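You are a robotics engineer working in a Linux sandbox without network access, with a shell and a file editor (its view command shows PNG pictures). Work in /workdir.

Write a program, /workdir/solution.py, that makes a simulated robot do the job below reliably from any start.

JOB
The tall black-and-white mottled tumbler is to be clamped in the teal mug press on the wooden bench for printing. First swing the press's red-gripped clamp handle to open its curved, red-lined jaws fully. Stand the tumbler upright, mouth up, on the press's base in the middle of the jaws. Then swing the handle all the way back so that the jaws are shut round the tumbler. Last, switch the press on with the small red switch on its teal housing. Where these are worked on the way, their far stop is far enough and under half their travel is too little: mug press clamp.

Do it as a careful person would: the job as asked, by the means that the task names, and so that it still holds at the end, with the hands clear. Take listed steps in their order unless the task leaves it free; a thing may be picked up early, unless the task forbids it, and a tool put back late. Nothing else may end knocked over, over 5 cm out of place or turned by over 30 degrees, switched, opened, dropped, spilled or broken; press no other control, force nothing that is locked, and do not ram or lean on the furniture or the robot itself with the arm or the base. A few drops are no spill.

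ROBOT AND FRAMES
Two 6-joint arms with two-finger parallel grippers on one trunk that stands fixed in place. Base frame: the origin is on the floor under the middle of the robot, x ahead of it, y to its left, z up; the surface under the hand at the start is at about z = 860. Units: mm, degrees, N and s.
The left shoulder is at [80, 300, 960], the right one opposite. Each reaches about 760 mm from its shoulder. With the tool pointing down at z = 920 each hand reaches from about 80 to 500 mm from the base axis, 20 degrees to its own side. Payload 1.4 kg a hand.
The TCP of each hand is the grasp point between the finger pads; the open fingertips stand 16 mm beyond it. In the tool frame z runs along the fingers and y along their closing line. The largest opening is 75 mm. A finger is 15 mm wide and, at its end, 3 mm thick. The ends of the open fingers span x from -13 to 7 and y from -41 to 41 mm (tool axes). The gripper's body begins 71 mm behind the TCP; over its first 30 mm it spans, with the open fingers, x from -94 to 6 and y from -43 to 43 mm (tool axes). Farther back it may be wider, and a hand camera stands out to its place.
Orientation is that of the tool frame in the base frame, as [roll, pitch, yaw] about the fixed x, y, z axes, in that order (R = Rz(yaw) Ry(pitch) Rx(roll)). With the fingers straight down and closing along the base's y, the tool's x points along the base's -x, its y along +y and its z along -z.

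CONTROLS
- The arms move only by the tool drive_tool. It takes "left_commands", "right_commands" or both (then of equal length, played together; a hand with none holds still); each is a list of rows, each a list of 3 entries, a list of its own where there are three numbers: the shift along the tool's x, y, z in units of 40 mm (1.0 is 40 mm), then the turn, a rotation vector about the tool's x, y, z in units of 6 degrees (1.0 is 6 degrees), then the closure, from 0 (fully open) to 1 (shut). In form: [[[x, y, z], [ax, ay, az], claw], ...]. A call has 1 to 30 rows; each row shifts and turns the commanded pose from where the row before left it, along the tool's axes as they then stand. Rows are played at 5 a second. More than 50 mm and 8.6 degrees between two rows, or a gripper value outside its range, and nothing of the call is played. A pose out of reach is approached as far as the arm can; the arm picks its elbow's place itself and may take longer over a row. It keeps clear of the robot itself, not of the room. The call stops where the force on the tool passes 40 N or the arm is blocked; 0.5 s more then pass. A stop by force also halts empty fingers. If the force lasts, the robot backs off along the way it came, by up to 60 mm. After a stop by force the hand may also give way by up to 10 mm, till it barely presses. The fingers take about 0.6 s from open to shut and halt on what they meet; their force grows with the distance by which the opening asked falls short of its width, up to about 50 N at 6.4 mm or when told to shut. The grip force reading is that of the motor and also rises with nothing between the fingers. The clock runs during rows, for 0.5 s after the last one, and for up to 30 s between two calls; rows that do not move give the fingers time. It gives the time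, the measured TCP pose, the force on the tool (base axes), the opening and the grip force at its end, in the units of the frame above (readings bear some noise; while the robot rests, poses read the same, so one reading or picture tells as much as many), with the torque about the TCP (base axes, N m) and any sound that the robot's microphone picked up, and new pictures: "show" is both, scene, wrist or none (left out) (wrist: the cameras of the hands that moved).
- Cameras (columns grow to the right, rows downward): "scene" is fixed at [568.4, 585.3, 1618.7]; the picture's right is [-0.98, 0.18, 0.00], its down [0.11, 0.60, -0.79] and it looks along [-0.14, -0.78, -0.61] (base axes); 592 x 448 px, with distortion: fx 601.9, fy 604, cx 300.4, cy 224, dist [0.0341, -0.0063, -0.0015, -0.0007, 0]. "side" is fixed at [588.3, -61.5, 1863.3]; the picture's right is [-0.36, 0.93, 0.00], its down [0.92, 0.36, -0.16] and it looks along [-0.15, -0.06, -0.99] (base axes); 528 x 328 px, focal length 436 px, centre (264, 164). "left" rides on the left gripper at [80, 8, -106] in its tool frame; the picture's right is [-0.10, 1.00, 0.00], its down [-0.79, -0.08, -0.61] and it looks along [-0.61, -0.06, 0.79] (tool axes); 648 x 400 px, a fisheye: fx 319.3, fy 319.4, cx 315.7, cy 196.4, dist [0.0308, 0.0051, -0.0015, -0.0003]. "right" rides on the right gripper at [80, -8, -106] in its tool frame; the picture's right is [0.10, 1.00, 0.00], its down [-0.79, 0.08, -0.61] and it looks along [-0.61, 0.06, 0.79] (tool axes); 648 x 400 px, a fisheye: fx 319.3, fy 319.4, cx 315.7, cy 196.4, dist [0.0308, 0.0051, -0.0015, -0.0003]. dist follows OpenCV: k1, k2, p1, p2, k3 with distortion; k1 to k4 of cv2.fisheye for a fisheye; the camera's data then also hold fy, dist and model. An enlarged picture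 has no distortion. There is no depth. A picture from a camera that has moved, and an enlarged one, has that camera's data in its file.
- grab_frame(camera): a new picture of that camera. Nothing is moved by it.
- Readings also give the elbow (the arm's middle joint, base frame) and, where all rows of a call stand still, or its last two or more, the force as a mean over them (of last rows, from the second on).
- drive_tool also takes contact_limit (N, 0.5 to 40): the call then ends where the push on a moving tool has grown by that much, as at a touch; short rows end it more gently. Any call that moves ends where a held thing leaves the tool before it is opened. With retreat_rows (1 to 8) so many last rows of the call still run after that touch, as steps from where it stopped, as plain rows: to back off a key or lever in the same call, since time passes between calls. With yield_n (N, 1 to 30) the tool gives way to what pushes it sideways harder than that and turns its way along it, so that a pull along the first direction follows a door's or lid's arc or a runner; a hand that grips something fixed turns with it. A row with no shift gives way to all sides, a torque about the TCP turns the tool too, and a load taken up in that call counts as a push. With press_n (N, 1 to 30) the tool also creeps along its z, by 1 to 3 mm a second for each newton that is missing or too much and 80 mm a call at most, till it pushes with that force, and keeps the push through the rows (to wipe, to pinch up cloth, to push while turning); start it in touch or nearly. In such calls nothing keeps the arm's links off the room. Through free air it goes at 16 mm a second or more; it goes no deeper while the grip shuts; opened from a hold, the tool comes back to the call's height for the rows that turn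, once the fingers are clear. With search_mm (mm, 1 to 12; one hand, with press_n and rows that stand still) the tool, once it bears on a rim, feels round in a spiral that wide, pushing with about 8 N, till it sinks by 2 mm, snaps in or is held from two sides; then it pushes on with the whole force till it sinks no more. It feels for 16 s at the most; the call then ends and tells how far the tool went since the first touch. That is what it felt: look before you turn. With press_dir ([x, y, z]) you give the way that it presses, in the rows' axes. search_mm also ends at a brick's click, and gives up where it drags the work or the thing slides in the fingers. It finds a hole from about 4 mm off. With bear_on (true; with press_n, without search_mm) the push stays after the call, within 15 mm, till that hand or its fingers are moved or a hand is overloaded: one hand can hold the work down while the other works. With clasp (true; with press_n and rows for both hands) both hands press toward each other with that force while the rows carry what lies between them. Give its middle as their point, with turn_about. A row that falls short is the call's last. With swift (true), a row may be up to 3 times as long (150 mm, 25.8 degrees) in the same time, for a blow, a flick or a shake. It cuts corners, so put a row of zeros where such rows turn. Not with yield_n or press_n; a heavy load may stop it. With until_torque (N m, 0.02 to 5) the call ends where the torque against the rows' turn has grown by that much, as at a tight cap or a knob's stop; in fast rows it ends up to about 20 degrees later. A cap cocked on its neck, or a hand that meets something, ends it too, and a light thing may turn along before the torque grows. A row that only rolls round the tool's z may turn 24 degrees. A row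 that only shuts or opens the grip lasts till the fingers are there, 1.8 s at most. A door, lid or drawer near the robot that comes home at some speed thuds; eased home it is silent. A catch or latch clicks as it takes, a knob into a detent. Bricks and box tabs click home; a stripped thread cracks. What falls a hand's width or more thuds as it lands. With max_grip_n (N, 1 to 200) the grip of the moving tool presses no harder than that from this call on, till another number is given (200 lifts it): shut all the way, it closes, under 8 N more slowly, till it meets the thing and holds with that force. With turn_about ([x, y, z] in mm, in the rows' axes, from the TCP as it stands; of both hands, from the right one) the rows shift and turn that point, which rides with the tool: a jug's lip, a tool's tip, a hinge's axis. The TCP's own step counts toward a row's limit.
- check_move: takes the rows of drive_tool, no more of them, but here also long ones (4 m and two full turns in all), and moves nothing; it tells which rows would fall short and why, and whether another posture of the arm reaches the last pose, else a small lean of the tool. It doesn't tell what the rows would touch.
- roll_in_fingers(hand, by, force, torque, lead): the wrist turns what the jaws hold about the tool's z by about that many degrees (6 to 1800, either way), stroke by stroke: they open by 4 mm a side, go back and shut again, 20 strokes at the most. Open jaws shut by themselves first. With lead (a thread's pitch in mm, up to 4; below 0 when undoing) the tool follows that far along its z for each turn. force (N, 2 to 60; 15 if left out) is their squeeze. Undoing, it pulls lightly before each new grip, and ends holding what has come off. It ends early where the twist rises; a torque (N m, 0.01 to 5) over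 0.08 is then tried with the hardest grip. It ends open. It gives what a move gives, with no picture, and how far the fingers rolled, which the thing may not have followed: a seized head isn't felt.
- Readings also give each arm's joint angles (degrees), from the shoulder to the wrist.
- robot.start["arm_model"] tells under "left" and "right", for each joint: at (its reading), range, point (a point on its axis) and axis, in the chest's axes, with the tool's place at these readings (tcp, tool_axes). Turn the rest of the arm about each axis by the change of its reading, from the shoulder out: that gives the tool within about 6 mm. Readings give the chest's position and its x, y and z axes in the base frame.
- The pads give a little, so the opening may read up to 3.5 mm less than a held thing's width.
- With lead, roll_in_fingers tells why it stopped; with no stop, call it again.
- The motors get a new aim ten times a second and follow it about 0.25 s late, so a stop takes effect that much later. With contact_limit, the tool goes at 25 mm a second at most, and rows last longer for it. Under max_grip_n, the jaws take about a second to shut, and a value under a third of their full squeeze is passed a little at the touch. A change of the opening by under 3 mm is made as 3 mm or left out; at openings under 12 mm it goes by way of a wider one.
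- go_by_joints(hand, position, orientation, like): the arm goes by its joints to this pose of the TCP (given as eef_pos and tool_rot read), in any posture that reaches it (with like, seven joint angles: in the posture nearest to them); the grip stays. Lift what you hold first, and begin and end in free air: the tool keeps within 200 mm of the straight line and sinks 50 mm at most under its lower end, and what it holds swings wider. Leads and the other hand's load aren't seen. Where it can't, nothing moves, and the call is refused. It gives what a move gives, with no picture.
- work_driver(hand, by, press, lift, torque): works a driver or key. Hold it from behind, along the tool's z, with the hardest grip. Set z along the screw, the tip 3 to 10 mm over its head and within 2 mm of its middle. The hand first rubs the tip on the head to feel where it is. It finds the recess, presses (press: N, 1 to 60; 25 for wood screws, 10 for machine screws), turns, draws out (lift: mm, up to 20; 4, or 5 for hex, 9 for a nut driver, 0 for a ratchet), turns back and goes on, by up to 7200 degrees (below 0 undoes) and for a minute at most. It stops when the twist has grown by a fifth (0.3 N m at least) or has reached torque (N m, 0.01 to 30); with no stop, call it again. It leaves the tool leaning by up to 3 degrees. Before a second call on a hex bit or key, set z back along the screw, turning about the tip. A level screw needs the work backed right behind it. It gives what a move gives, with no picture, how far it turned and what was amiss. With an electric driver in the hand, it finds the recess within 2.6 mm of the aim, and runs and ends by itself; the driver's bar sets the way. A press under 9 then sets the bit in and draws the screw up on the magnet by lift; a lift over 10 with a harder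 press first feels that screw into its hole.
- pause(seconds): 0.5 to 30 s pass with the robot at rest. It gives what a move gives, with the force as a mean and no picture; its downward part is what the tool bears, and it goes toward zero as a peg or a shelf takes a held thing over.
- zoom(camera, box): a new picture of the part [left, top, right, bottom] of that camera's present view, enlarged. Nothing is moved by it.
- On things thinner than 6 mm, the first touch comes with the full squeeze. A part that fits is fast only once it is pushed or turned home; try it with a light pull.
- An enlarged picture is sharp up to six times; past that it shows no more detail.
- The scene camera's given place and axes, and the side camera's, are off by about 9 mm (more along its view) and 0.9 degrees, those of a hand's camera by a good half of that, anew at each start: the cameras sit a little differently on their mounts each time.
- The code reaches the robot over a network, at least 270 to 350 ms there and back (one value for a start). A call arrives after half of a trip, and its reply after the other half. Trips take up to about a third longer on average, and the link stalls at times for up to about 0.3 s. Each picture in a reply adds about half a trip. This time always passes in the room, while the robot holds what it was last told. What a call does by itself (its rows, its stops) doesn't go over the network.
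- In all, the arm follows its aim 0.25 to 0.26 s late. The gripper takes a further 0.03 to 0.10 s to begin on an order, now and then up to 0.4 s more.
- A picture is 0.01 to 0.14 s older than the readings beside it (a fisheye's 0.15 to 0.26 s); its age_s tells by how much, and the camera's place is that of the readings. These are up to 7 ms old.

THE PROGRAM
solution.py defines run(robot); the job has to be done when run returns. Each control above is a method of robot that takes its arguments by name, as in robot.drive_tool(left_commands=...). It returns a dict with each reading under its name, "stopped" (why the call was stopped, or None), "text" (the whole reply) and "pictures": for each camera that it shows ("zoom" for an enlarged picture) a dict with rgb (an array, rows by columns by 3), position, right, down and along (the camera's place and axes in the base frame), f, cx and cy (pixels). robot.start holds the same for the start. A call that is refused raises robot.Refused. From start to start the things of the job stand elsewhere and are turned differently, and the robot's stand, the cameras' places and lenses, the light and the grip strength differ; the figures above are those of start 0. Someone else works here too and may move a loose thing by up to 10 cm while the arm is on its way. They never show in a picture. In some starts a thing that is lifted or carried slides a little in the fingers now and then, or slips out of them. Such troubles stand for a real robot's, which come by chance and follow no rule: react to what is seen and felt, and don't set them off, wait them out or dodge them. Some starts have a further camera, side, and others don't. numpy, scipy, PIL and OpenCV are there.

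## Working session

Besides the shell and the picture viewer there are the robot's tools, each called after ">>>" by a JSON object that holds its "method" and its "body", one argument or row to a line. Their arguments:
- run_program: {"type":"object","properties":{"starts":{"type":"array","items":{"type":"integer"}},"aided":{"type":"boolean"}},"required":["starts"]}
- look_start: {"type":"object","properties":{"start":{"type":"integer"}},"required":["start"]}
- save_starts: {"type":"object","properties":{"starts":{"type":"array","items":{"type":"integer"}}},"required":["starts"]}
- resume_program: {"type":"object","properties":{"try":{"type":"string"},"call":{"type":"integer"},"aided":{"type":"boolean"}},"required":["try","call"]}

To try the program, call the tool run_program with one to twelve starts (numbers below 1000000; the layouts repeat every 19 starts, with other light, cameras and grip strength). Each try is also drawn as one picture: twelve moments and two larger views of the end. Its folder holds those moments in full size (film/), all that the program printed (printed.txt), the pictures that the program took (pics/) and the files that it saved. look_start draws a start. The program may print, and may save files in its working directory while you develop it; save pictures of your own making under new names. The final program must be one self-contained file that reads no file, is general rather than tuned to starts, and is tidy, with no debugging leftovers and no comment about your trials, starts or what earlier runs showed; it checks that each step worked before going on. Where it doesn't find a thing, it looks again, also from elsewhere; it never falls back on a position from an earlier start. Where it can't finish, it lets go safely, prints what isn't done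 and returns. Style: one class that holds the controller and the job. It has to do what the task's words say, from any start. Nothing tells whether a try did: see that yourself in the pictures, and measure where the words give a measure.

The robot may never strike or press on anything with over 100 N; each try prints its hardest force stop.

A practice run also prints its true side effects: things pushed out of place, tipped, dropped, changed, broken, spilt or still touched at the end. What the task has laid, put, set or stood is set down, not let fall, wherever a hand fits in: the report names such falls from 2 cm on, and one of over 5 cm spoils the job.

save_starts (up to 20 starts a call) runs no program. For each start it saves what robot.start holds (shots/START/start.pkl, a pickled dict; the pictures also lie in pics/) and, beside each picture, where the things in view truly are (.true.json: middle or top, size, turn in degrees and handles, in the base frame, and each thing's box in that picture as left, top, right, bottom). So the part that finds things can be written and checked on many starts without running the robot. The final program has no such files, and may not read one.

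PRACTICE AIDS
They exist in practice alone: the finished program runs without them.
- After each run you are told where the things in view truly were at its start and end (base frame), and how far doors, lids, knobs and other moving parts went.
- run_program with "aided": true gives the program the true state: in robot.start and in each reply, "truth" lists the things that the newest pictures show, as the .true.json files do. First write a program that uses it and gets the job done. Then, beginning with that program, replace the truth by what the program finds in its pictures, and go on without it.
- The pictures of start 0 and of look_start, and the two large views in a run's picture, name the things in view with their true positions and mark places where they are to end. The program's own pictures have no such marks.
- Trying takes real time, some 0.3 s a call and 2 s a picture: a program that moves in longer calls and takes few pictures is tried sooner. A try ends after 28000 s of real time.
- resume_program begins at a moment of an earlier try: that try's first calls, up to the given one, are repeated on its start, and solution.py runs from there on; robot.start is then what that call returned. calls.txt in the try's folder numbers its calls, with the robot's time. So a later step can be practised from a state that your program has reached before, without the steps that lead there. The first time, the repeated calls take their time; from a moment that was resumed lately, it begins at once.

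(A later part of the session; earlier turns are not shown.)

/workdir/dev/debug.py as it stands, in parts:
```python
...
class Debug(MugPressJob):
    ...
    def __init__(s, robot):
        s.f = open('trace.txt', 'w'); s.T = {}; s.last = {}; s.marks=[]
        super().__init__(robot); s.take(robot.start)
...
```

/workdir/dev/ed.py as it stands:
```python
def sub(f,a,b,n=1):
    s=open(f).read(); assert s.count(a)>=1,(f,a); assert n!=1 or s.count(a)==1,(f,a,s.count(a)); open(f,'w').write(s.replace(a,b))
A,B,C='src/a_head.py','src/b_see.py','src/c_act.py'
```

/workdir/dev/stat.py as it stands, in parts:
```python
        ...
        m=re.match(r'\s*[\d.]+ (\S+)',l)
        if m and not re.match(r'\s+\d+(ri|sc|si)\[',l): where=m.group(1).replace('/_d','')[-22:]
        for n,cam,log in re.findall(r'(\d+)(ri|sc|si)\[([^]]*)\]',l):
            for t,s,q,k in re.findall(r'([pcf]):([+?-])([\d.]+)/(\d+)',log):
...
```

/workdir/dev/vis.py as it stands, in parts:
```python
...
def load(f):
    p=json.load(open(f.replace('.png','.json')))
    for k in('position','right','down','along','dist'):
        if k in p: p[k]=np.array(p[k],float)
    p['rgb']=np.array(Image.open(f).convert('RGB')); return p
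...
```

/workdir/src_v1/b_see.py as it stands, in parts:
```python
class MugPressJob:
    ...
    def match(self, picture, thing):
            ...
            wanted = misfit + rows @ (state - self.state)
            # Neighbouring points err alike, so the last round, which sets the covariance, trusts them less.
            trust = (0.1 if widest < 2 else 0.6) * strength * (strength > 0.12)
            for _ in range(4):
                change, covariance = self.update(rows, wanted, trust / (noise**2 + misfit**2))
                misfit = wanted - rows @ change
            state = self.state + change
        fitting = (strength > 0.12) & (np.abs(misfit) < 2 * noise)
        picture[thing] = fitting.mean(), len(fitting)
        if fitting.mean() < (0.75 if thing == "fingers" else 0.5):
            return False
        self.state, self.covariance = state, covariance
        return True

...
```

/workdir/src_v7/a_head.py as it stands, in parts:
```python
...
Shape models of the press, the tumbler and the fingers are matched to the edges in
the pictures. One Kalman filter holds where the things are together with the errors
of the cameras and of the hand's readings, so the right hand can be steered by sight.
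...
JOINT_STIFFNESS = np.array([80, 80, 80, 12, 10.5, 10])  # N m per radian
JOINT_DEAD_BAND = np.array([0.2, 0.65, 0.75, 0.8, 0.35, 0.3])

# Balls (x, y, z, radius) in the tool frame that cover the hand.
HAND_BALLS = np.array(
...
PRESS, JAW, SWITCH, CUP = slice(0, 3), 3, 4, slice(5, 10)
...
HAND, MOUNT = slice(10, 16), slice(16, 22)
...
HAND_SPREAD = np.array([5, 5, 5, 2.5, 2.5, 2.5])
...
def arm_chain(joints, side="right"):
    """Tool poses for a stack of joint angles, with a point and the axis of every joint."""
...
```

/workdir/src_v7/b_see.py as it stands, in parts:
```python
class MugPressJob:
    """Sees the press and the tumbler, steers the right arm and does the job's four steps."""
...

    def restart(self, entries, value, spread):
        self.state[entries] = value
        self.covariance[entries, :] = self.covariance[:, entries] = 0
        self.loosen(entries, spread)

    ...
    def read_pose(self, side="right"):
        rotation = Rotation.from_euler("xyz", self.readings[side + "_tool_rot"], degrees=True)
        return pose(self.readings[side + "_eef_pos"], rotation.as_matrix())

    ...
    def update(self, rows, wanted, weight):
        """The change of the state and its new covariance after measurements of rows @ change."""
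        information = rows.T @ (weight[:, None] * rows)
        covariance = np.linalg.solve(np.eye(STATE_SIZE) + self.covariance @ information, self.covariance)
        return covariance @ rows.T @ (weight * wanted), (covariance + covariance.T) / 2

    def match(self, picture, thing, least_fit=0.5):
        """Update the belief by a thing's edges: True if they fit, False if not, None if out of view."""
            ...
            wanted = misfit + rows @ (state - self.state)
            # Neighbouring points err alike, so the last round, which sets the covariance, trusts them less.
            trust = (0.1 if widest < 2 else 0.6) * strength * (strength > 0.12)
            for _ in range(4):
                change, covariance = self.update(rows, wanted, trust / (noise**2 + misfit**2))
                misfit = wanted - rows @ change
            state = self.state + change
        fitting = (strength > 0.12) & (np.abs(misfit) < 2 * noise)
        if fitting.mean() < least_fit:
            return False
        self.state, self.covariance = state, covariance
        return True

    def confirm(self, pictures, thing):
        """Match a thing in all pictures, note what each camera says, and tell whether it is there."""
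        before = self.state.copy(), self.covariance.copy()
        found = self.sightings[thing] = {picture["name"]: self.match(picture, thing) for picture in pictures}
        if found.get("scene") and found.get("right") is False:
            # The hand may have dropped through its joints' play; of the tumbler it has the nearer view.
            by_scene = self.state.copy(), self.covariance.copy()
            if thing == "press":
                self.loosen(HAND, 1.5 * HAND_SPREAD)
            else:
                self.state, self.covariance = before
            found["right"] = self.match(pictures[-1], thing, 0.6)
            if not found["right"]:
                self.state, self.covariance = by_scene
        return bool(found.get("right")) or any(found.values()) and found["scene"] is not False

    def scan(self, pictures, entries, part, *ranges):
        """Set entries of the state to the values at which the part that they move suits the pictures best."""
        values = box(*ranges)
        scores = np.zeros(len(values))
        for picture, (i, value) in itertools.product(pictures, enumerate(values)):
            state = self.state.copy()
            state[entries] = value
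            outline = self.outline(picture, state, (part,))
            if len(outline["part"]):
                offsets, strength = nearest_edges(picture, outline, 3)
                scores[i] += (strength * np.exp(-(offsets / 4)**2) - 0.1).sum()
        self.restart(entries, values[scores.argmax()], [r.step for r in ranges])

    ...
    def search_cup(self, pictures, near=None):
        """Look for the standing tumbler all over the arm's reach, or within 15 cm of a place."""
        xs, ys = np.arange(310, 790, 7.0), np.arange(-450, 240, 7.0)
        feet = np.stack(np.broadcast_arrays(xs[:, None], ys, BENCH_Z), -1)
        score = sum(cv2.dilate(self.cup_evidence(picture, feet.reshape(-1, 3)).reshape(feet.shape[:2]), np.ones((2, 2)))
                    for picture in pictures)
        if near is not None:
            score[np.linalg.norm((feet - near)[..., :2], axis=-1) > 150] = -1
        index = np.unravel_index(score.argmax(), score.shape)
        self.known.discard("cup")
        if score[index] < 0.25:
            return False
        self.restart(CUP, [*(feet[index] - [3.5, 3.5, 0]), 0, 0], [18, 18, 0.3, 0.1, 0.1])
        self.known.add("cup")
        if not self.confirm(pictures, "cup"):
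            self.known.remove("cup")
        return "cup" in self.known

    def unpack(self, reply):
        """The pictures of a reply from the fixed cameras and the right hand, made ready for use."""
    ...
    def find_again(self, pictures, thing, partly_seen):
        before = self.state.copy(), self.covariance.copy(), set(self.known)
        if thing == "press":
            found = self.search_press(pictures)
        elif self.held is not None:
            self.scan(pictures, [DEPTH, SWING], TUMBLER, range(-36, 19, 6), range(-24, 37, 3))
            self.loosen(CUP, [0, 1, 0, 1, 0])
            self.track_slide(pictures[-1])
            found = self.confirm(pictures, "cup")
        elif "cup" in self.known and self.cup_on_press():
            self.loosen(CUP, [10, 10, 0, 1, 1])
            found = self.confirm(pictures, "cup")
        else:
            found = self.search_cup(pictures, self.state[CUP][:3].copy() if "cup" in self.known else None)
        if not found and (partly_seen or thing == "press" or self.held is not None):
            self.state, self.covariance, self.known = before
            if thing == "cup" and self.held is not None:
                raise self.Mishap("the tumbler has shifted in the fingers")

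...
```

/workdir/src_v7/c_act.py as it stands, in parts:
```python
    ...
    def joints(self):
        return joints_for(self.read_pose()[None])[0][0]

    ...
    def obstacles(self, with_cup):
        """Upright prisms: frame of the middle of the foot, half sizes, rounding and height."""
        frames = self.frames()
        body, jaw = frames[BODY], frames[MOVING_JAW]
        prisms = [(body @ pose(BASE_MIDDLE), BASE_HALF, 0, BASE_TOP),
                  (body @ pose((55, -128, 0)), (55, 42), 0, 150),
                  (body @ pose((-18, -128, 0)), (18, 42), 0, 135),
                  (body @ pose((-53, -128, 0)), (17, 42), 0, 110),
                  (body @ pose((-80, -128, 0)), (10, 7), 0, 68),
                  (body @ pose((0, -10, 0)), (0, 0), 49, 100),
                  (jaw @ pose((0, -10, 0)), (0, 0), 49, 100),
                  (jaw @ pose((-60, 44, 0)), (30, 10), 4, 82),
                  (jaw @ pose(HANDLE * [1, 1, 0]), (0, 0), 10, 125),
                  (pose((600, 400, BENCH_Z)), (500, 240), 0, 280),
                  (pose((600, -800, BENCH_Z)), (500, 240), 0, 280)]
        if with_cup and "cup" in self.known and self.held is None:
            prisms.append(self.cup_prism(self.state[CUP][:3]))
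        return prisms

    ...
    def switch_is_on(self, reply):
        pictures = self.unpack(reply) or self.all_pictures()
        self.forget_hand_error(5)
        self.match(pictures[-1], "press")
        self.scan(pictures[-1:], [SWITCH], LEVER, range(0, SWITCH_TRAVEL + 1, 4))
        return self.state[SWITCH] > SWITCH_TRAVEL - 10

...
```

```bash
cd /workdir && python - <<'E'
exec(open('dev/ed.py').read())
sub(A,"""JOINT_DEAD_BAND = np.array([0.2, 0.65, 0.75, 0.8, 0.35, 0.3])
""","""JOINT_DEAD_BAND = np.array([0.2, 0.65, 0.75, 0.8, 0.35, 0.3])
JOINT_PLAY = np.array([1, 1.5, 2, 3, 2, 2])
""")
s=open(B).read()
a=s.index("    def confirm(self"); b=s.index("    def scan(self")
s=s[:a]+'''    def match_through_play(self, picture):
        """Match the press in the hand's picture, allowing that the joints have moved through their play."""
        frames, points, axes = (a[0] for a in arm_chain(self.joints()[None]))
        effects = JOINT_PLAY[:, None] * np.hstack([np.radians(np.cross(axes, frames[:3, 3] - points)), axes])
        before = self.belief()
        self.covariance[HAND, HAND] += effects.T @ effects
        if self.match(picture, "press", 0.6):
            return True
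        self.state, self.covariance = before
        return False

    def confirm(self, pictures, thing):
        """Match a thing in all pictures, note what each camera says, and tell whether it is there."""
        before = self.belief()
        found = self.sightings[thing] = {picture["name"]: self.match(picture, thing) for picture in pictures}
        disputed = found.get("scene") and found.get("right") is False
        if disputed and thing == "press":
            found["right"] = self.match_through_play(pictures[-1])
        elif disputed:
            # The hand's camera has the nearer view of the tumbler, so it counts if it fits well on its own.
            by_scene, (self.state, self.covariance) = self.belief(), before
            found["right"] = self.match(pictures[-1], thing, 0.6)
            if not found["right"]:
                self.state, self.covariance = by_scene
        return bool(found.get("right")) or any(found.values()) and found["scene"] is not False

'''+s[b:]
open(B,'w').write(s)
sub(B,"""    def restart(self, entries, value, spread):
""","""    def belief(self):
        return self.state.copy(), self.covariance.copy()

    def restart(self, entries, value, spread):
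""")
sub(B,"""        self.restart(CUP, [*(feet[index] - [3.5, 3.5, 0]), 0, 0], [18, 18, 0.3, 0.1, 0.1])
        self.known.add("cup")
        if not self.confirm(pictures, "cup"):
            self.known.remove("cup")
""","""        before = self.belief()
        self.restart(CUP, [*(feet[index] - [3.5, 3.5, 0]), 0, 0], [18, 18, 0.3, 0.1, 0.1])
        self.known.add("cup")
        if not self.confirm(pictures, "cup"):
            self.state, self.covariance = before
            self.known.remove("cup")
""")
sub(B,"""        before = self.state.copy(), self.covariance.copy(), set(self.known)
""","""        before = *self.belief(), set(self.known)
""")
sub(C,"""        if with_cup and "cup" in self.known and self.held is None:
""","""        if with_cup and self.held is None:
""")
sub(C,"""        self.match(pictures[-1], "press")
        self.scan(pictures[-1:], [SWITCH]""","""        if not (self.match(pictures[-1], "press") or self.match_through_play(pictures[-1])):
            return False
        self.scan(pictures[-1:], [SWITCH]""")
E
cat > dev/off12.py <<'E'
"""replays wrist pictures whose press match failed, from the belief of the look before"""
import pickle,json,types,re,glob,sys
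from PIL import Image
src=''.join(open('src/'+f).read() for f in('a_head.py','b_see.py','c_act.py'))
src=src.replace("        if fitting.mean() <","        picture[thing] = fitting.mean(), len(fitting)\n        if fitting.mean() <")
exec(src)
np.set_printoptions(precision=1,suppress=True)
arr=lambda k,l:np.array(re.search(k+r' \[([^]]*)\]',l).group(1).split(),float)
for run,start,nums in (('035',123,(41,43,45,47,48)),('035',256,(5,43,45,47,66)),('031',1016,(45,48)),('035',231,(21,23))):
    d=f'runs/{run}_start{start}/'; L=open(d+'trace.txt').read().split('\n')
    st=pickle.load(open(f'shots/{start}/start.pkl','rb'))
    wrist=sorted(glob.glob(d+'pics/*_right.png')); views=sorted(glob.glob(d+'v*_right.png'))
    mount=arr('mount',[l for l in L if l.startswith('mount')][0])
    looks=[l for l in L if re.match(r'\s+\d+(ri|sc|si)\[',l)]
    for n in nums:
        j=MugPressJob(types.SimpleNamespace(start=st)); rel=np.linalg.inv(j.read_pose())@j.unpack(st)[-1]['pose']
        f=wrist[[int(v.split('/')[-1][1:4]) for v in views].index(n)]
        p=json.load(open(f[:-3]+'json')); p['rgb']=np.array(Image.open(f).convert('RGB'))
        pic=j.unpack({'pictures':{'right':p}})[0]; T=pic['pose']@np.linalg.inv(rel)
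        i=[k for k,l in enumerate(looks) if ' %dri['%n in l][0]; k=L.index(looks[i])
        o=float(re.search(r' o ([\d.]+)',[l for l in L[:k] if ' o ' in l][-1]).group(1))
        j.readings.update(right_eef_pos=T[:3,3],right_tool_rot=Rotation.from_matrix(T[:3,:3]).as_euler('xyz',degrees=True),right_opening=o)
        j.covariance[:]=0; j.known={'press','cup'}
        j.restart(slice(0,5),arr(' P',looks[i]),[.5,.5,.2,.5,.5]); j.restart(CUP,[*arr('cup',looks[i]),0,0],0.5)
        j.restart(MOUNT,mount,[.5,.5,.5,.1,.1,.1]); j.restart(HAND,0.85*arr(' H',looks[i-1]),0.5*HAND_SPREAD)
        h=j.state[HAND].copy(); r=j.match_through_play(pic)
        print(start,n,r,'%.2f'%pic['press'][0],h,'->',j.state[HAND],'| later',arr(' H',looks[min(i+3,len(looks)-1)]))
E
python dev/off12.py
```

```text
123 41 True 0.77 [-1.4  3.5 11.7 -0.4 -3.3  0.4] -> [-13.3   2.2 -16.9  -2.4   1.1   1. ] | later [-8.5  3.6 11.7  1.  -5.1  0.3]
123 43 False 0.56 [-10.8   2.4 -13.9  -2.1   1.    0.8] -> [-10.8   2.4 -13.9  -2.1   1.    0.8] | later [-8.   4.7 13.1  1.  -4.8  0.8]
123 45 False 0.53 [-10.8   2.4 -13.9  -2.1   1.    0.8] -> [-10.8   2.4 -13.9  -2.1   1.    0.8] | later [-8.   4.7 13.1  1.  -4.8  0.8]
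123 47 False 0.55 [ -8.8   2.  -11.   -1.6   0.8   0.6] -> [ -8.8   2.  -11.   -1.6   0.8   0.6] | later [-7.2  4.5 13.4  1.  -4.7  0.5]
123 48 True 0.68 [-6.8  2.8 -8.6 -1.5 -0.   0.8] -> [-4.7  6.6 17.6  0.6 -3.9 -0.1] | later [-7.1  5.1 13.8  1.1 -4.8  0.4]
256 5 True 0.68 [-0.  0.  0.  0.  0.  0.] -> [-3.8 -2.2 13.8 -2.7 -4.1  1.8] | later [-4.6 -1.  12.1 -1.2 -5.2  1.1]
256 43 False 0.31 [-3.4  1.1 -4.4 -1.5  0.3  0.2] -> [-3.4  1.1 -4.4 -1.5  0.3  0.2] | later [-5.1 -1.1  6.6  1.  -5.9  0.8]
256 45 False 0.31 [-3.4  1.1 -4.4 -1.5  0.3  0.2] -> [-3.4  1.1 -4.4 -1.5  0.3  0.2] | later [-5.1 -1.1  6.6  1.  -5.9  0.8]
256 47 False 0.60 [-3.7  0.1 -3.3 -1.2  0.3  0.8] -> [-3.7  0.1 -3.3 -1.2  0.3  0.8] | later [-4.9 -1.   8.   1.2 -5.8  0.8]
256 66 False 0.57 [-3.7 -0.8 12.2 -0.9 -4.1  0.9] -> [-3.7 -0.8 12.2 -0.9 -4.1  0.9] | later [-3.  -0.6 16.  -1.2 -3.9  0.2]
1016 45 False 0.52 [-2.5 -1.  -2.1 -1.8 -0.   1. ] -> [-2.5 -1.  -2.1 -1.8 -0.   1. ] | later [-3.6 -2.3 11.1  0.8 -4.9  0.8]
1016 48 False 0.54 [-2.5 -1.  -2.1 -1.8 -0.   1. ] -> [-2.5 -1.  -2.1 -1.8 -0.   1. ] | later [-3.6 -2.3 11.1  0.8 -4.9  0.8]
231 21 True 0.94 [ 0.9 -2.5 -6.8 -1.9  1.4  0.3] -> [ 7.4 -3.6  7.3 -0.4 -1.5 -0.7] | later [ 0.2 -0.3 -6.8 -1.3  1.6  0.2]
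231 23 True 0.91 [ 0.9 -2.5 -6.8 -1.9  1.4  0.3] -> [ 7.3 -3.6  7.5 -0.4 -1.5 -0.7] | later [ 0.2 -0.3 -6.8 -1.3  1.6  0.2]
```

```bash
cd /workdir && ls && wc -l src/*.py && cat src/a_head.py
```

```text
dev
pics
runs
shots
solution.py
solution_clean_v6.py
src
src_v1
src_v2
src_v3
src_v4
src_v5
src_v6
src_v7
start0
  335 src/a_head.py
  375 src/b_see.py
  572 src/c_act.py
 1282 total
"""Clamp the tall tumbler in the mug press and switch the press on.

Shape models of the press, the tumbler and the fingers are matched to the edges in
the pictures. One Kalman filter holds where the things are together with the errors
of the cameras and of the hand's readings, so the right hand can be steered by sight.
Units are mm, degrees and N; a pose is a 4 x 4 matrix in the base frame.
"""
import contextlib
import itertools

import cv2
import numpy as np
from scipy.ndimage import gaussian_filter1d
from scipy.spatial import ConvexHull
from scipy.spatial.transform import Rotation

BENCH_Z = 860.0

# The press's own frame stands on the bench under the jaws, x toward the press's back.
BASE_TOP, BASE_MIDDLE, BASE_HALF = 22.0, (20, -40, 0), (100, 135)
SEAT = np.array([0.5, -5.0, BASE_TOP])
HINGE = np.array([52.2, -9.2, 0.0])
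HANDLE = np.array([-97.2, 54.8, 104.0])
HANDLE_PITCH, JAW_TRAVEL = 27.0, 40
SWITCH_PIVOT = np.array([-70.0, -128.0, 56.0])
SWITCH_TRAVEL = 44

CUP_HEIGHT, CUP_FOOT, CUP_MOUTH = 210.0, 33.8, 36.8
CUP_WEIGHT = 3.0
HOLD_HEIGHT, HIGHEST_HOLD, HOLD_PITCH = 115.0, 160.0, 15.0
CARRY_LIFT, SEAT_LIFT = 15.0, 12.0

FULL_OPENING, HANDLE_OPENING, PALM_DEPTH = 75.0, 56.0, 42.0
ARM_AXIS = {"right": np.array([60.0, -300.0, 960.0]), "left": np.array([60.0, 300.0, 960.0])}
SHOULDER_OFFSET, UPPER_ARM, FOREARM, FOREARM_BEND, WRIST_LINK = 20.0, 264.0, 252.2, 13.76, 74.0
WRIST_IN_TOOL = np.array([-44.0, 0.0, -166.3])
JOINT_RANGE = np.array([[-148, 173], [-88, 118], [2, 175], [-88, 88], [2, 178], [-118, 118]])
JOINT_STIFFNESS = np.array([80, 80, 80, 12, 10.5, 10])  # N m per radian
JOINT_DEAD_BAND = np.array([0.2, 0.65, 0.75, 0.8, 0.35, 0.3])
JOINT_PLAY = np.array([1, 1.5, 2, 3, 2, 2])

# Balls (x, y, z, radius) in the tool frame that cover the hand.
HAND_BALLS = np.array(
    [(1, y, 8, 9) for y in (-39, 0, 39)] + [(-8, y, -15, 17) for y in (-41, 0, 41)]
    + [(x, y, -48, 22) for x in (-5, -35) for y in (-48, 0, 48)]
    + [(x, y, -85, 26) for x in (-15, -72) for y in (-22, 22)]
    + [(-44, 0, -120, 42), (-44, 0, -166, 42), (5, 0, -112, 12), (30, -3, -110, 12),
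       (55, -6, -108, 12), (80, -8, -106, 20)], float)

# Layout of the filter's state. The tumbler has a place and two leans; while it is held, they are
# taken from the grip, and the third entry is the grip's height above its foot.
PRESS, JAW, SWITCH, CUP = slice(0, 3), 3, 4, slice(5, 10)
DEPTH, HOLD, SWING = 5, 7, 9
HAND, MOUNT = slice(10, 16), slice(16, 22)
FIXED_CAMERAS = {"scene": slice(22, 28), "side": slice(28, 34)}
STATE_SIZE = 34
HAND_SPREAD = np.array([5, 5, 5, 2.5, 2.5, 2.5])

BODY, MOVING_JAW, LEVER, TUMBLER, TOOL, FINGER_A, FINGER_B = range(7)
PARTS = {"press": (BODY, MOVING_JAW, LEVER), "cup": (TUMBLER,), "fingers": (FINGER_A, FINGER_B)}
NOTHING, TEAL, RED, BLACK, MOTTLED, DARK, STEEL, UNSEEN = range(8)


# ---------------------------------------------------------------- geometry

def unit(v):
    return v / np.linalg.norm(v, axis=-1, keepdims=True)


def ramp(value, low, high):
    return np.clip((value - low) / (high - low), 0, 1)


def turn(vector):
    return Rotation.from_rotvec(vector, degrees=True).as_matrix()


def turn_of(matrix):
    return Rotation.from_matrix(matrix).as_rotvec(degrees=True)


def pose(place=(0, 0, 0), rotation=np.eye(3)):
    place = np.asarray(place, float)
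    result = np.zeros(place.shape[:-1] + (4, 4))
    result[..., :3, :3], result[..., :3, 3], result[..., 3, 3] = rotation, place, 1
    return result


def nudged(frame, error):
    """The frame shifted by error[:3] and turned about its origin by error[3:]."""
    return pose(frame[:3, 3] + error[:3], turn(error[3:]) @ frame[:3, :3])


def placed(frame, points):
    return np.asarray(points, float) @ frame[..., :3, :3].swapaxes(-1, -2) + frame[..., None, :3, 3]


def spot(frame, point):
    return frame[:3, :3] @ point + frame[:3, 3]


def heading(yaw, pitch=0.0):
    yaw, pitch = np.radians([yaw, pitch])
    return np.array([np.cos(yaw) * np.cos(pitch), np.sin(yaw) * np.cos(pitch), -np.sin(pitch)])


def bearing(vector):
    return np.degrees(np.arctan2(vector[..., 1], vector[..., 0]))


def tool_pose(stance):
    """Stances are [x, y, z, yaw, pitch]: the fingers close level and point pitch below level."""
    stance = np.asarray(stance, float)
    angles = (stance[..., 3:] + [0, 90]).reshape(-1, 2)
    rotation = Rotation.from_euler("ZY", angles, degrees=True).as_matrix()
    return pose(stance[..., :3], rotation.reshape(stance.shape[:-1] + (3, 3)))


def stance_of(frame):
    yaw = bearing(frame[:3, 1]) - 90
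    along = frame[:3, 2]
    pitch = np.degrees(np.arctan2(-along[2], along @ heading(yaw)))
    return np.r_[frame[:3, 3], (yaw + 180) % 360 - 180, pitch]


# ---------------------------------------------------------------- the arm

def joints_for(frames, side="right"):
    """Joint angles for a stack of tool poses, and by how many mm each is out of reach."""
    wrist = placed(frames, [WRIST_IN_TOOL])[:, 0] - ARM_AXIS[side]
    swing = bearing(wrist)
    in_plane = turn(np.outer(-swing, [0, 0, 1])) @ frames[:, :3, :3]
    tip, bend, roll = Rotation.from_matrix(in_plane).as_euler("YXZ").T
    tip = (tip + np.pi / 2) % (2 * np.pi) - np.pi / 2
    out = np.hypot(wrist[:, 0], wrist[:, 1]) - SHOULDER_OFFSET - WRIST_LINK * np.sin(tip)
    up = wrist[:, 2] - WRIST_LINK * np.cos(tip)
    span = np.hypot(out, up)
    fold = np.arccos(np.clip((span**2 - UPPER_ARM**2 - FOREARM**2) / (2 * UPPER_ARM * FOREARM), -1, 1))
    shoulder = np.arctan2(out, up) - np.arctan2(FOREARM * np.sin(fold), UPPER_ARM + FOREARM * np.cos(fold))
    elbow = fold + np.radians(FOREARM_BEND)
    rest = np.degrees([shoulder, elbow, tip - shoulder - elbow, bend + np.pi / 2, roll])
    return np.column_stack([swing, *rest]), np.maximum(span - UPPER_ARM - FOREARM + 8, 0)


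def arm_chain(joints, side="right"):
    """Tool poses for a stack of joint angles, with a point and the axis of every joint."""
    bend = np.radians(FOREARM_BEND)
    links = [(0, 0, 0), (SHOULDER_OFFSET, 0, 0), (0, 0, UPPER_ARM),
             (-FOREARM * np.sin(bend), 0, FOREARM * np.cos(bend)), (0, 0, WRIST_LINK), (0, 0, 0)]
    rotation, point = np.tile(np.eye(3), (len(joints), 1, 1)), ARM_AXIS[side]
    points, axes = [], []
    for link, axis, angle in zip(links, np.eye(3)[[2, 1, 1, 1, 0, 2]], (joints - [0, 0, 0, 0, 90, 0]).T):
        point = point + rotation @ link
        points.append(point)
        axes.append(rotation @ axis)
        rotation = rotation @ turn(np.outer(angle, axis))
    return pose(point - rotation @ WRIST_IN_TOOL, rotation), np.stack(points, 1), np.stack(axes, 1)


def arm_balls(frames, side="right"):
    """Centres and radii of balls that cover the hand and then the arm, for a stack of poses."""
    _, points, axes = arm_chain(joints_for(frames, side)[0], side)
    share = np.linspace(0, 1, 7)[:, None]
    links = [points[:, None, i] * (1 - share) + points[:, None, i + 1] * share for i in (1, 2)]
    motor = points[:, None, 4] - 55 * axes[:, None, 4]
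    centres = np.concatenate([placed(frames, HAND_BALLS[:, :3]), motor, *links], 1)
    return centres, np.r_[HAND_BALLS[:, 3], np.full(15, 38)]


# ---------------------------------------------------------------- shapes

def convex(part, colour, corners, rounding=0.0, step=5.0):
    """A convex piece: its planes, and points on its edges with their direction and two normals."""
    points = np.array(corners, float)
    if rounding:
        ball = unit(np.array([d for d in itertools.product((-1, 0, 1), repeat=3) if any(d)], float))
        points = (points[:, None] + rounding * ball).reshape(-1, 3)
    hull = ConvexHull(points)
    normals, edges = hull.equations[:, :3], []
    for i, (triangle, neighbours) in enumerate(zip(hull.simplices, hull.neighbors)):
        for k, j in enumerate(neighbours):
            a, b = points[np.delete(triangle, k)]
            count = round(np.linalg.norm(b - a) / step)
            if j > i and normals[i] @ normals[j] < 0.9999:
                edges += [np.r_[a + (b - a) * (n + 0.5) / count, unit(b - a), normals[i], normals[j]]
                          for n in range(count)]
    return {"part": part, "colour": colour, "planes": np.unique(hull.equations.round(5), axis=0),
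            "edges": np.reshape(edges, (-1, 12))}


def box(*spans):
    return list(itertools.product(*spans))


def arc(centre, radius, heights, angles):
    return [(centre[0] + radius * np.cos(a), centre[1] + radius * np.sin(a), z)
            for z in heights for a in np.radians(angles)]


def shapes():
    circle = np.arange(0, 360, 11.25)
    housing = [(-65, 20), (-65, 88.5), (1.8, 145.4), (105, 145.4), (105, 20)]
    display = [(-45.7, 112.1), (-25.4, 129.4), (-44.9, 111.1), (-24.6, 128.4)]
    pieces = [
        convex(BODY, TEAL, box((-72.6, 113.2), (-167.8, 87.6), (13, 14.6)), 7, 8),
        convex(BODY, TEAL, [(x, y, z) for x, z in housing for y in (-164.5, -91.2)], 5.1, 8),
        convex(BODY, BLACK, box((-70.3, -69), (-139.9, -116.1), (33.1, 78.6))),
        convex(BODY, BLACK, [(x, y, z) for x, z in display for y in (-157.8, -98.2)]),
        convex(BODY, STEEL, arc(HINGE, 5, (22, 101), circle[::4])),
        convex(LEVER, RED, box((-19.3, 2), (-5.5, 5.5), (-2.2, 2.2)), 1.5, 2.5),
        convex(MOVING_JAW, RED, arc(HANDLE, 9.7, (49.8, 124.8), circle[::2]), step=3.5),
        convex(MOVING_JAW, STEEL, [(x, y + d, z) for x, y in ((-24, 33), (-92, 53))
                                   for d in (-5, 5) for z in (69, 81)]),
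        convex(TUMBLER, MOTTLED, arc((0, 0), CUP_FOOT, [0], circle) + arc((0, 0), CUP_MOUTH, [CUP_HEIGHT], circle)),
        convex(TOOL, UNSEEN, box((-94, 22), (-70, 70), (-100, -52))),
    ]
    for part, first, last in ((BODY, -3, -131), (MOVING_JAW, 7, 133)):
        angles = np.linspace(first, last, 11)
        for pair in zip(angles, angles[1:]):
            for colour, radii, top in ((RED, (40.3, 45.8), 96), (STEEL, (45.8, 48.5), 98)):
                corners = [p for r in radii for p in arc((0.7, -9.8), r, (23.4, top), pair)]
                pieces.append(convex(part, colour, corners))
    sections = [(16, -4.6, 6.7, 2.7), (4, -15.6, 7.3, 4.3), (-12.8, -26.7, 8.2, 6.5), (-55, -54.5, 8.9, 23.3)]
    for part, side in ((FINGER_A, 1), (FINGER_B, -1)):
        for group in (sections[:3], sections[2:]):
            corners = [(x, side * y, z) for z, back, front, thick in group for x in (back, front) for y in (0, thick)]
            pieces.append(convex(part, DARK, corners, step=2.5))
    return pieces


# ---------------------------------------------------------------- pictures

def to_pixels(picture, points):
    """Pixel places of points that are given in the camera's frame."""
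    x, y, z = np.moveaxis(points, -1, 0)
    k = picture.get("dist", np.zeros(5))
    if picture.get("model") == "fisheye":
        radius = np.hypot(x, y) + 1e-9
        angle = np.arctan2(radius, z)
        scale = angle * np.polyval([k[3], k[2], k[1], k[0], 1], angle**2) / radius
        u, v = x * scale, y * scale
    else:
        a, b = x / np.maximum(z, 1e-3), y / np.maximum(z, 1e-3)
        s = np.minimum(a * a + b * b, 1)
        scale = np.polyval([k[4], k[1], k[0], 1], s)
        u = a * scale + 2 * k[2] * a * b + k[3] * (s + 2 * a * a)
        v = b * scale + 2 * k[3] * a * b + k[2] * (s + 2 * b * b)
    return np.stack([picture["cx"] + picture["f"] * u, picture["cy"] + picture.get("fy", picture["f"]) * v], -1)


def in_picture(picture, pixels):
    height, width = picture["rgb"].shape[:2]
    return ((pixels > 3) & (pixels < (width - 4, height - 4))).all(-1)


def colours_at(picture, pixels):
    grid = pixels.reshape(len(pixels), -1, 2).astype(np.float32)
    found = cv2.remap(picture["smooth"], grid, None, cv2.INTER_LINEAR, borderMode=cv2.BORDER_REPLICATE)
    return found.reshape(pixels.shape[:-1] + (3,))


def tealness(rgb):
    r, g, b = np.moveaxis(rgb, -1, 0)
    return ramp((g - r) / (g + 12), 0.12, 0.3) * ramp(b / (g + 1), 0.5, 0.65) * ramp(b / (g + 1), 1.5, 1.25)


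def redness(rgb):
    r, g, b = np.moveaxis(rgb, -1, 0)
    return ramp((r - g) / (r + 10), 0.42, 0.56) * ramp((g - b) / (r + 10), 0.26, 0.18)


def warmth(rgb):
    return np.log((rgb[..., 0] + 10) / (rgb[..., 2] + 10))


def greyness(rgb):
    return ramp(warmth(rgb), 0.7, 0.4) * (1 - tealness(rgb))


def border_fit(colour, inside, outside):
    """How well colours on both sides of each outline point suit the piece that it bounds."""
    fit = np.zeros(inside.shape[:-1])
    for kind in np.unique(colour):
        a, b = inside[colour == kind], outside[colour == kind]
        if kind == TEAL:
            value = tealness(a) * (1 - tealness(b))
        elif kind == RED:
            value = redness(a) * (1 - redness(b))
        elif kind == BLACK:
            value = tealness(b) * (1 - tealness(a)) * (1 - redness(a))
        elif kind == DARK:
            value = ramp(b.mean(-1) / (a.mean(-1) + 5), 1.2, 1.6) * ramp(a.mean(-1), 120, 90)
        else:
            coloured = np.maximum(ramp(warmth(b) - warmth(a), 0.1, 0.3), tealness(b))
            unlike = ramp(np.abs(np.log((b.mean(-1) + 10) / (a.mean(-1) + 10))), 0.05, 0.3)
            value = ramp(warmth(a), 0.85, 0.6) * (1 - tealness(a)) * np.maximum(coloured, 0.5 * unlike)
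        fit[colour == kind] = value
    return fit


def best_shift(picture, outline, span):
    """The shift of the whole outline in the picture that suits the colours best."""
    step = max(span / 12, 1.5)
    shifts = np.array(box(*[np.arange(-span, span + step / 2, step)] * 2))
    pixels, normals = outline["pixels"][:, None] + shifts, outline["normals"][:, None]
    score = sum(border_fit(outline["colour"], colours_at(picture, pixels - gap * normals),
                           colours_at(picture, pixels + gap * normals)).mean(0) for gap in (step, 2.5 * step))
    return shifts[np.argmax(score - 0.1 * (shifts**2).sum(1) / span**2)], step


def nearest_edges(picture, outline, spread):
    """For each outline point, the distance outward to the likeliest edge and its strength."""
    reach = int(2 * np.max(spread)) + 1
    normals = outline["normals"][:, None]
    line = outline["pixels"][:, None] + np.arange(-reach - 3, reach + 4)[:, None] * normals
    colours = sum(colours_at(picture, line + k * normals[..., ::-1] * [-1, 1]) for k in (-1.5, 0, 1.5)) / 3
    slope = np.linalg.norm(colours[:, 4:-2] - colours[:, 2:-4], axis=2)
    peak = (slope[:, 1:-1] >= slope[:, :-2]) & (slope[:, 1:-1] >= slope[:, 2:])
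    strength = peak * (border_fit(outline["colour"], colours[:, :-6], colours[:, 6:]) * slope / (slope + 12))[:, 1:-1]
    offsets, rows = np.arange(1 - reach, reach), np.arange(len(slope))
    best = np.argmax(strength * np.exp(-0.5 * (offsets / np.reshape(spread, (-1, 1)))**2), axis=1)
    before, top, after = (slope[rows, best + k] for k in range(3))
    fraction = np.clip(0.5 * (before - after) / np.minimum(before - 2 * top + after, -1e-6), -0.5, 0.5)
    return offsets[best] + fraction, strength[rows, best]


def pattern_likeness(reference, pattern, reach):
    """How alike two (values, mask) patterns are for each shift of up to reach rows, at the best spin."""
    (known, known_mask), (seen, seen_mask) = [np.pad(a, ((reach, reach), (3, 3))) for a in reference], pattern
    product, known_power, seen_power, overlap = (
        np.maximum(cv2.matchTemplate(a, b, cv2.TM_CCORR), 1e-3)
        for a, b in ((known, seen), (known**2, seen_mask), (known_mask, seen**2), (known_mask, seen_mask)))
    return (product * np.sqrt(overlap / (seen_mask.sum() + 1) / (known_power * seen_power))).max(1)
```

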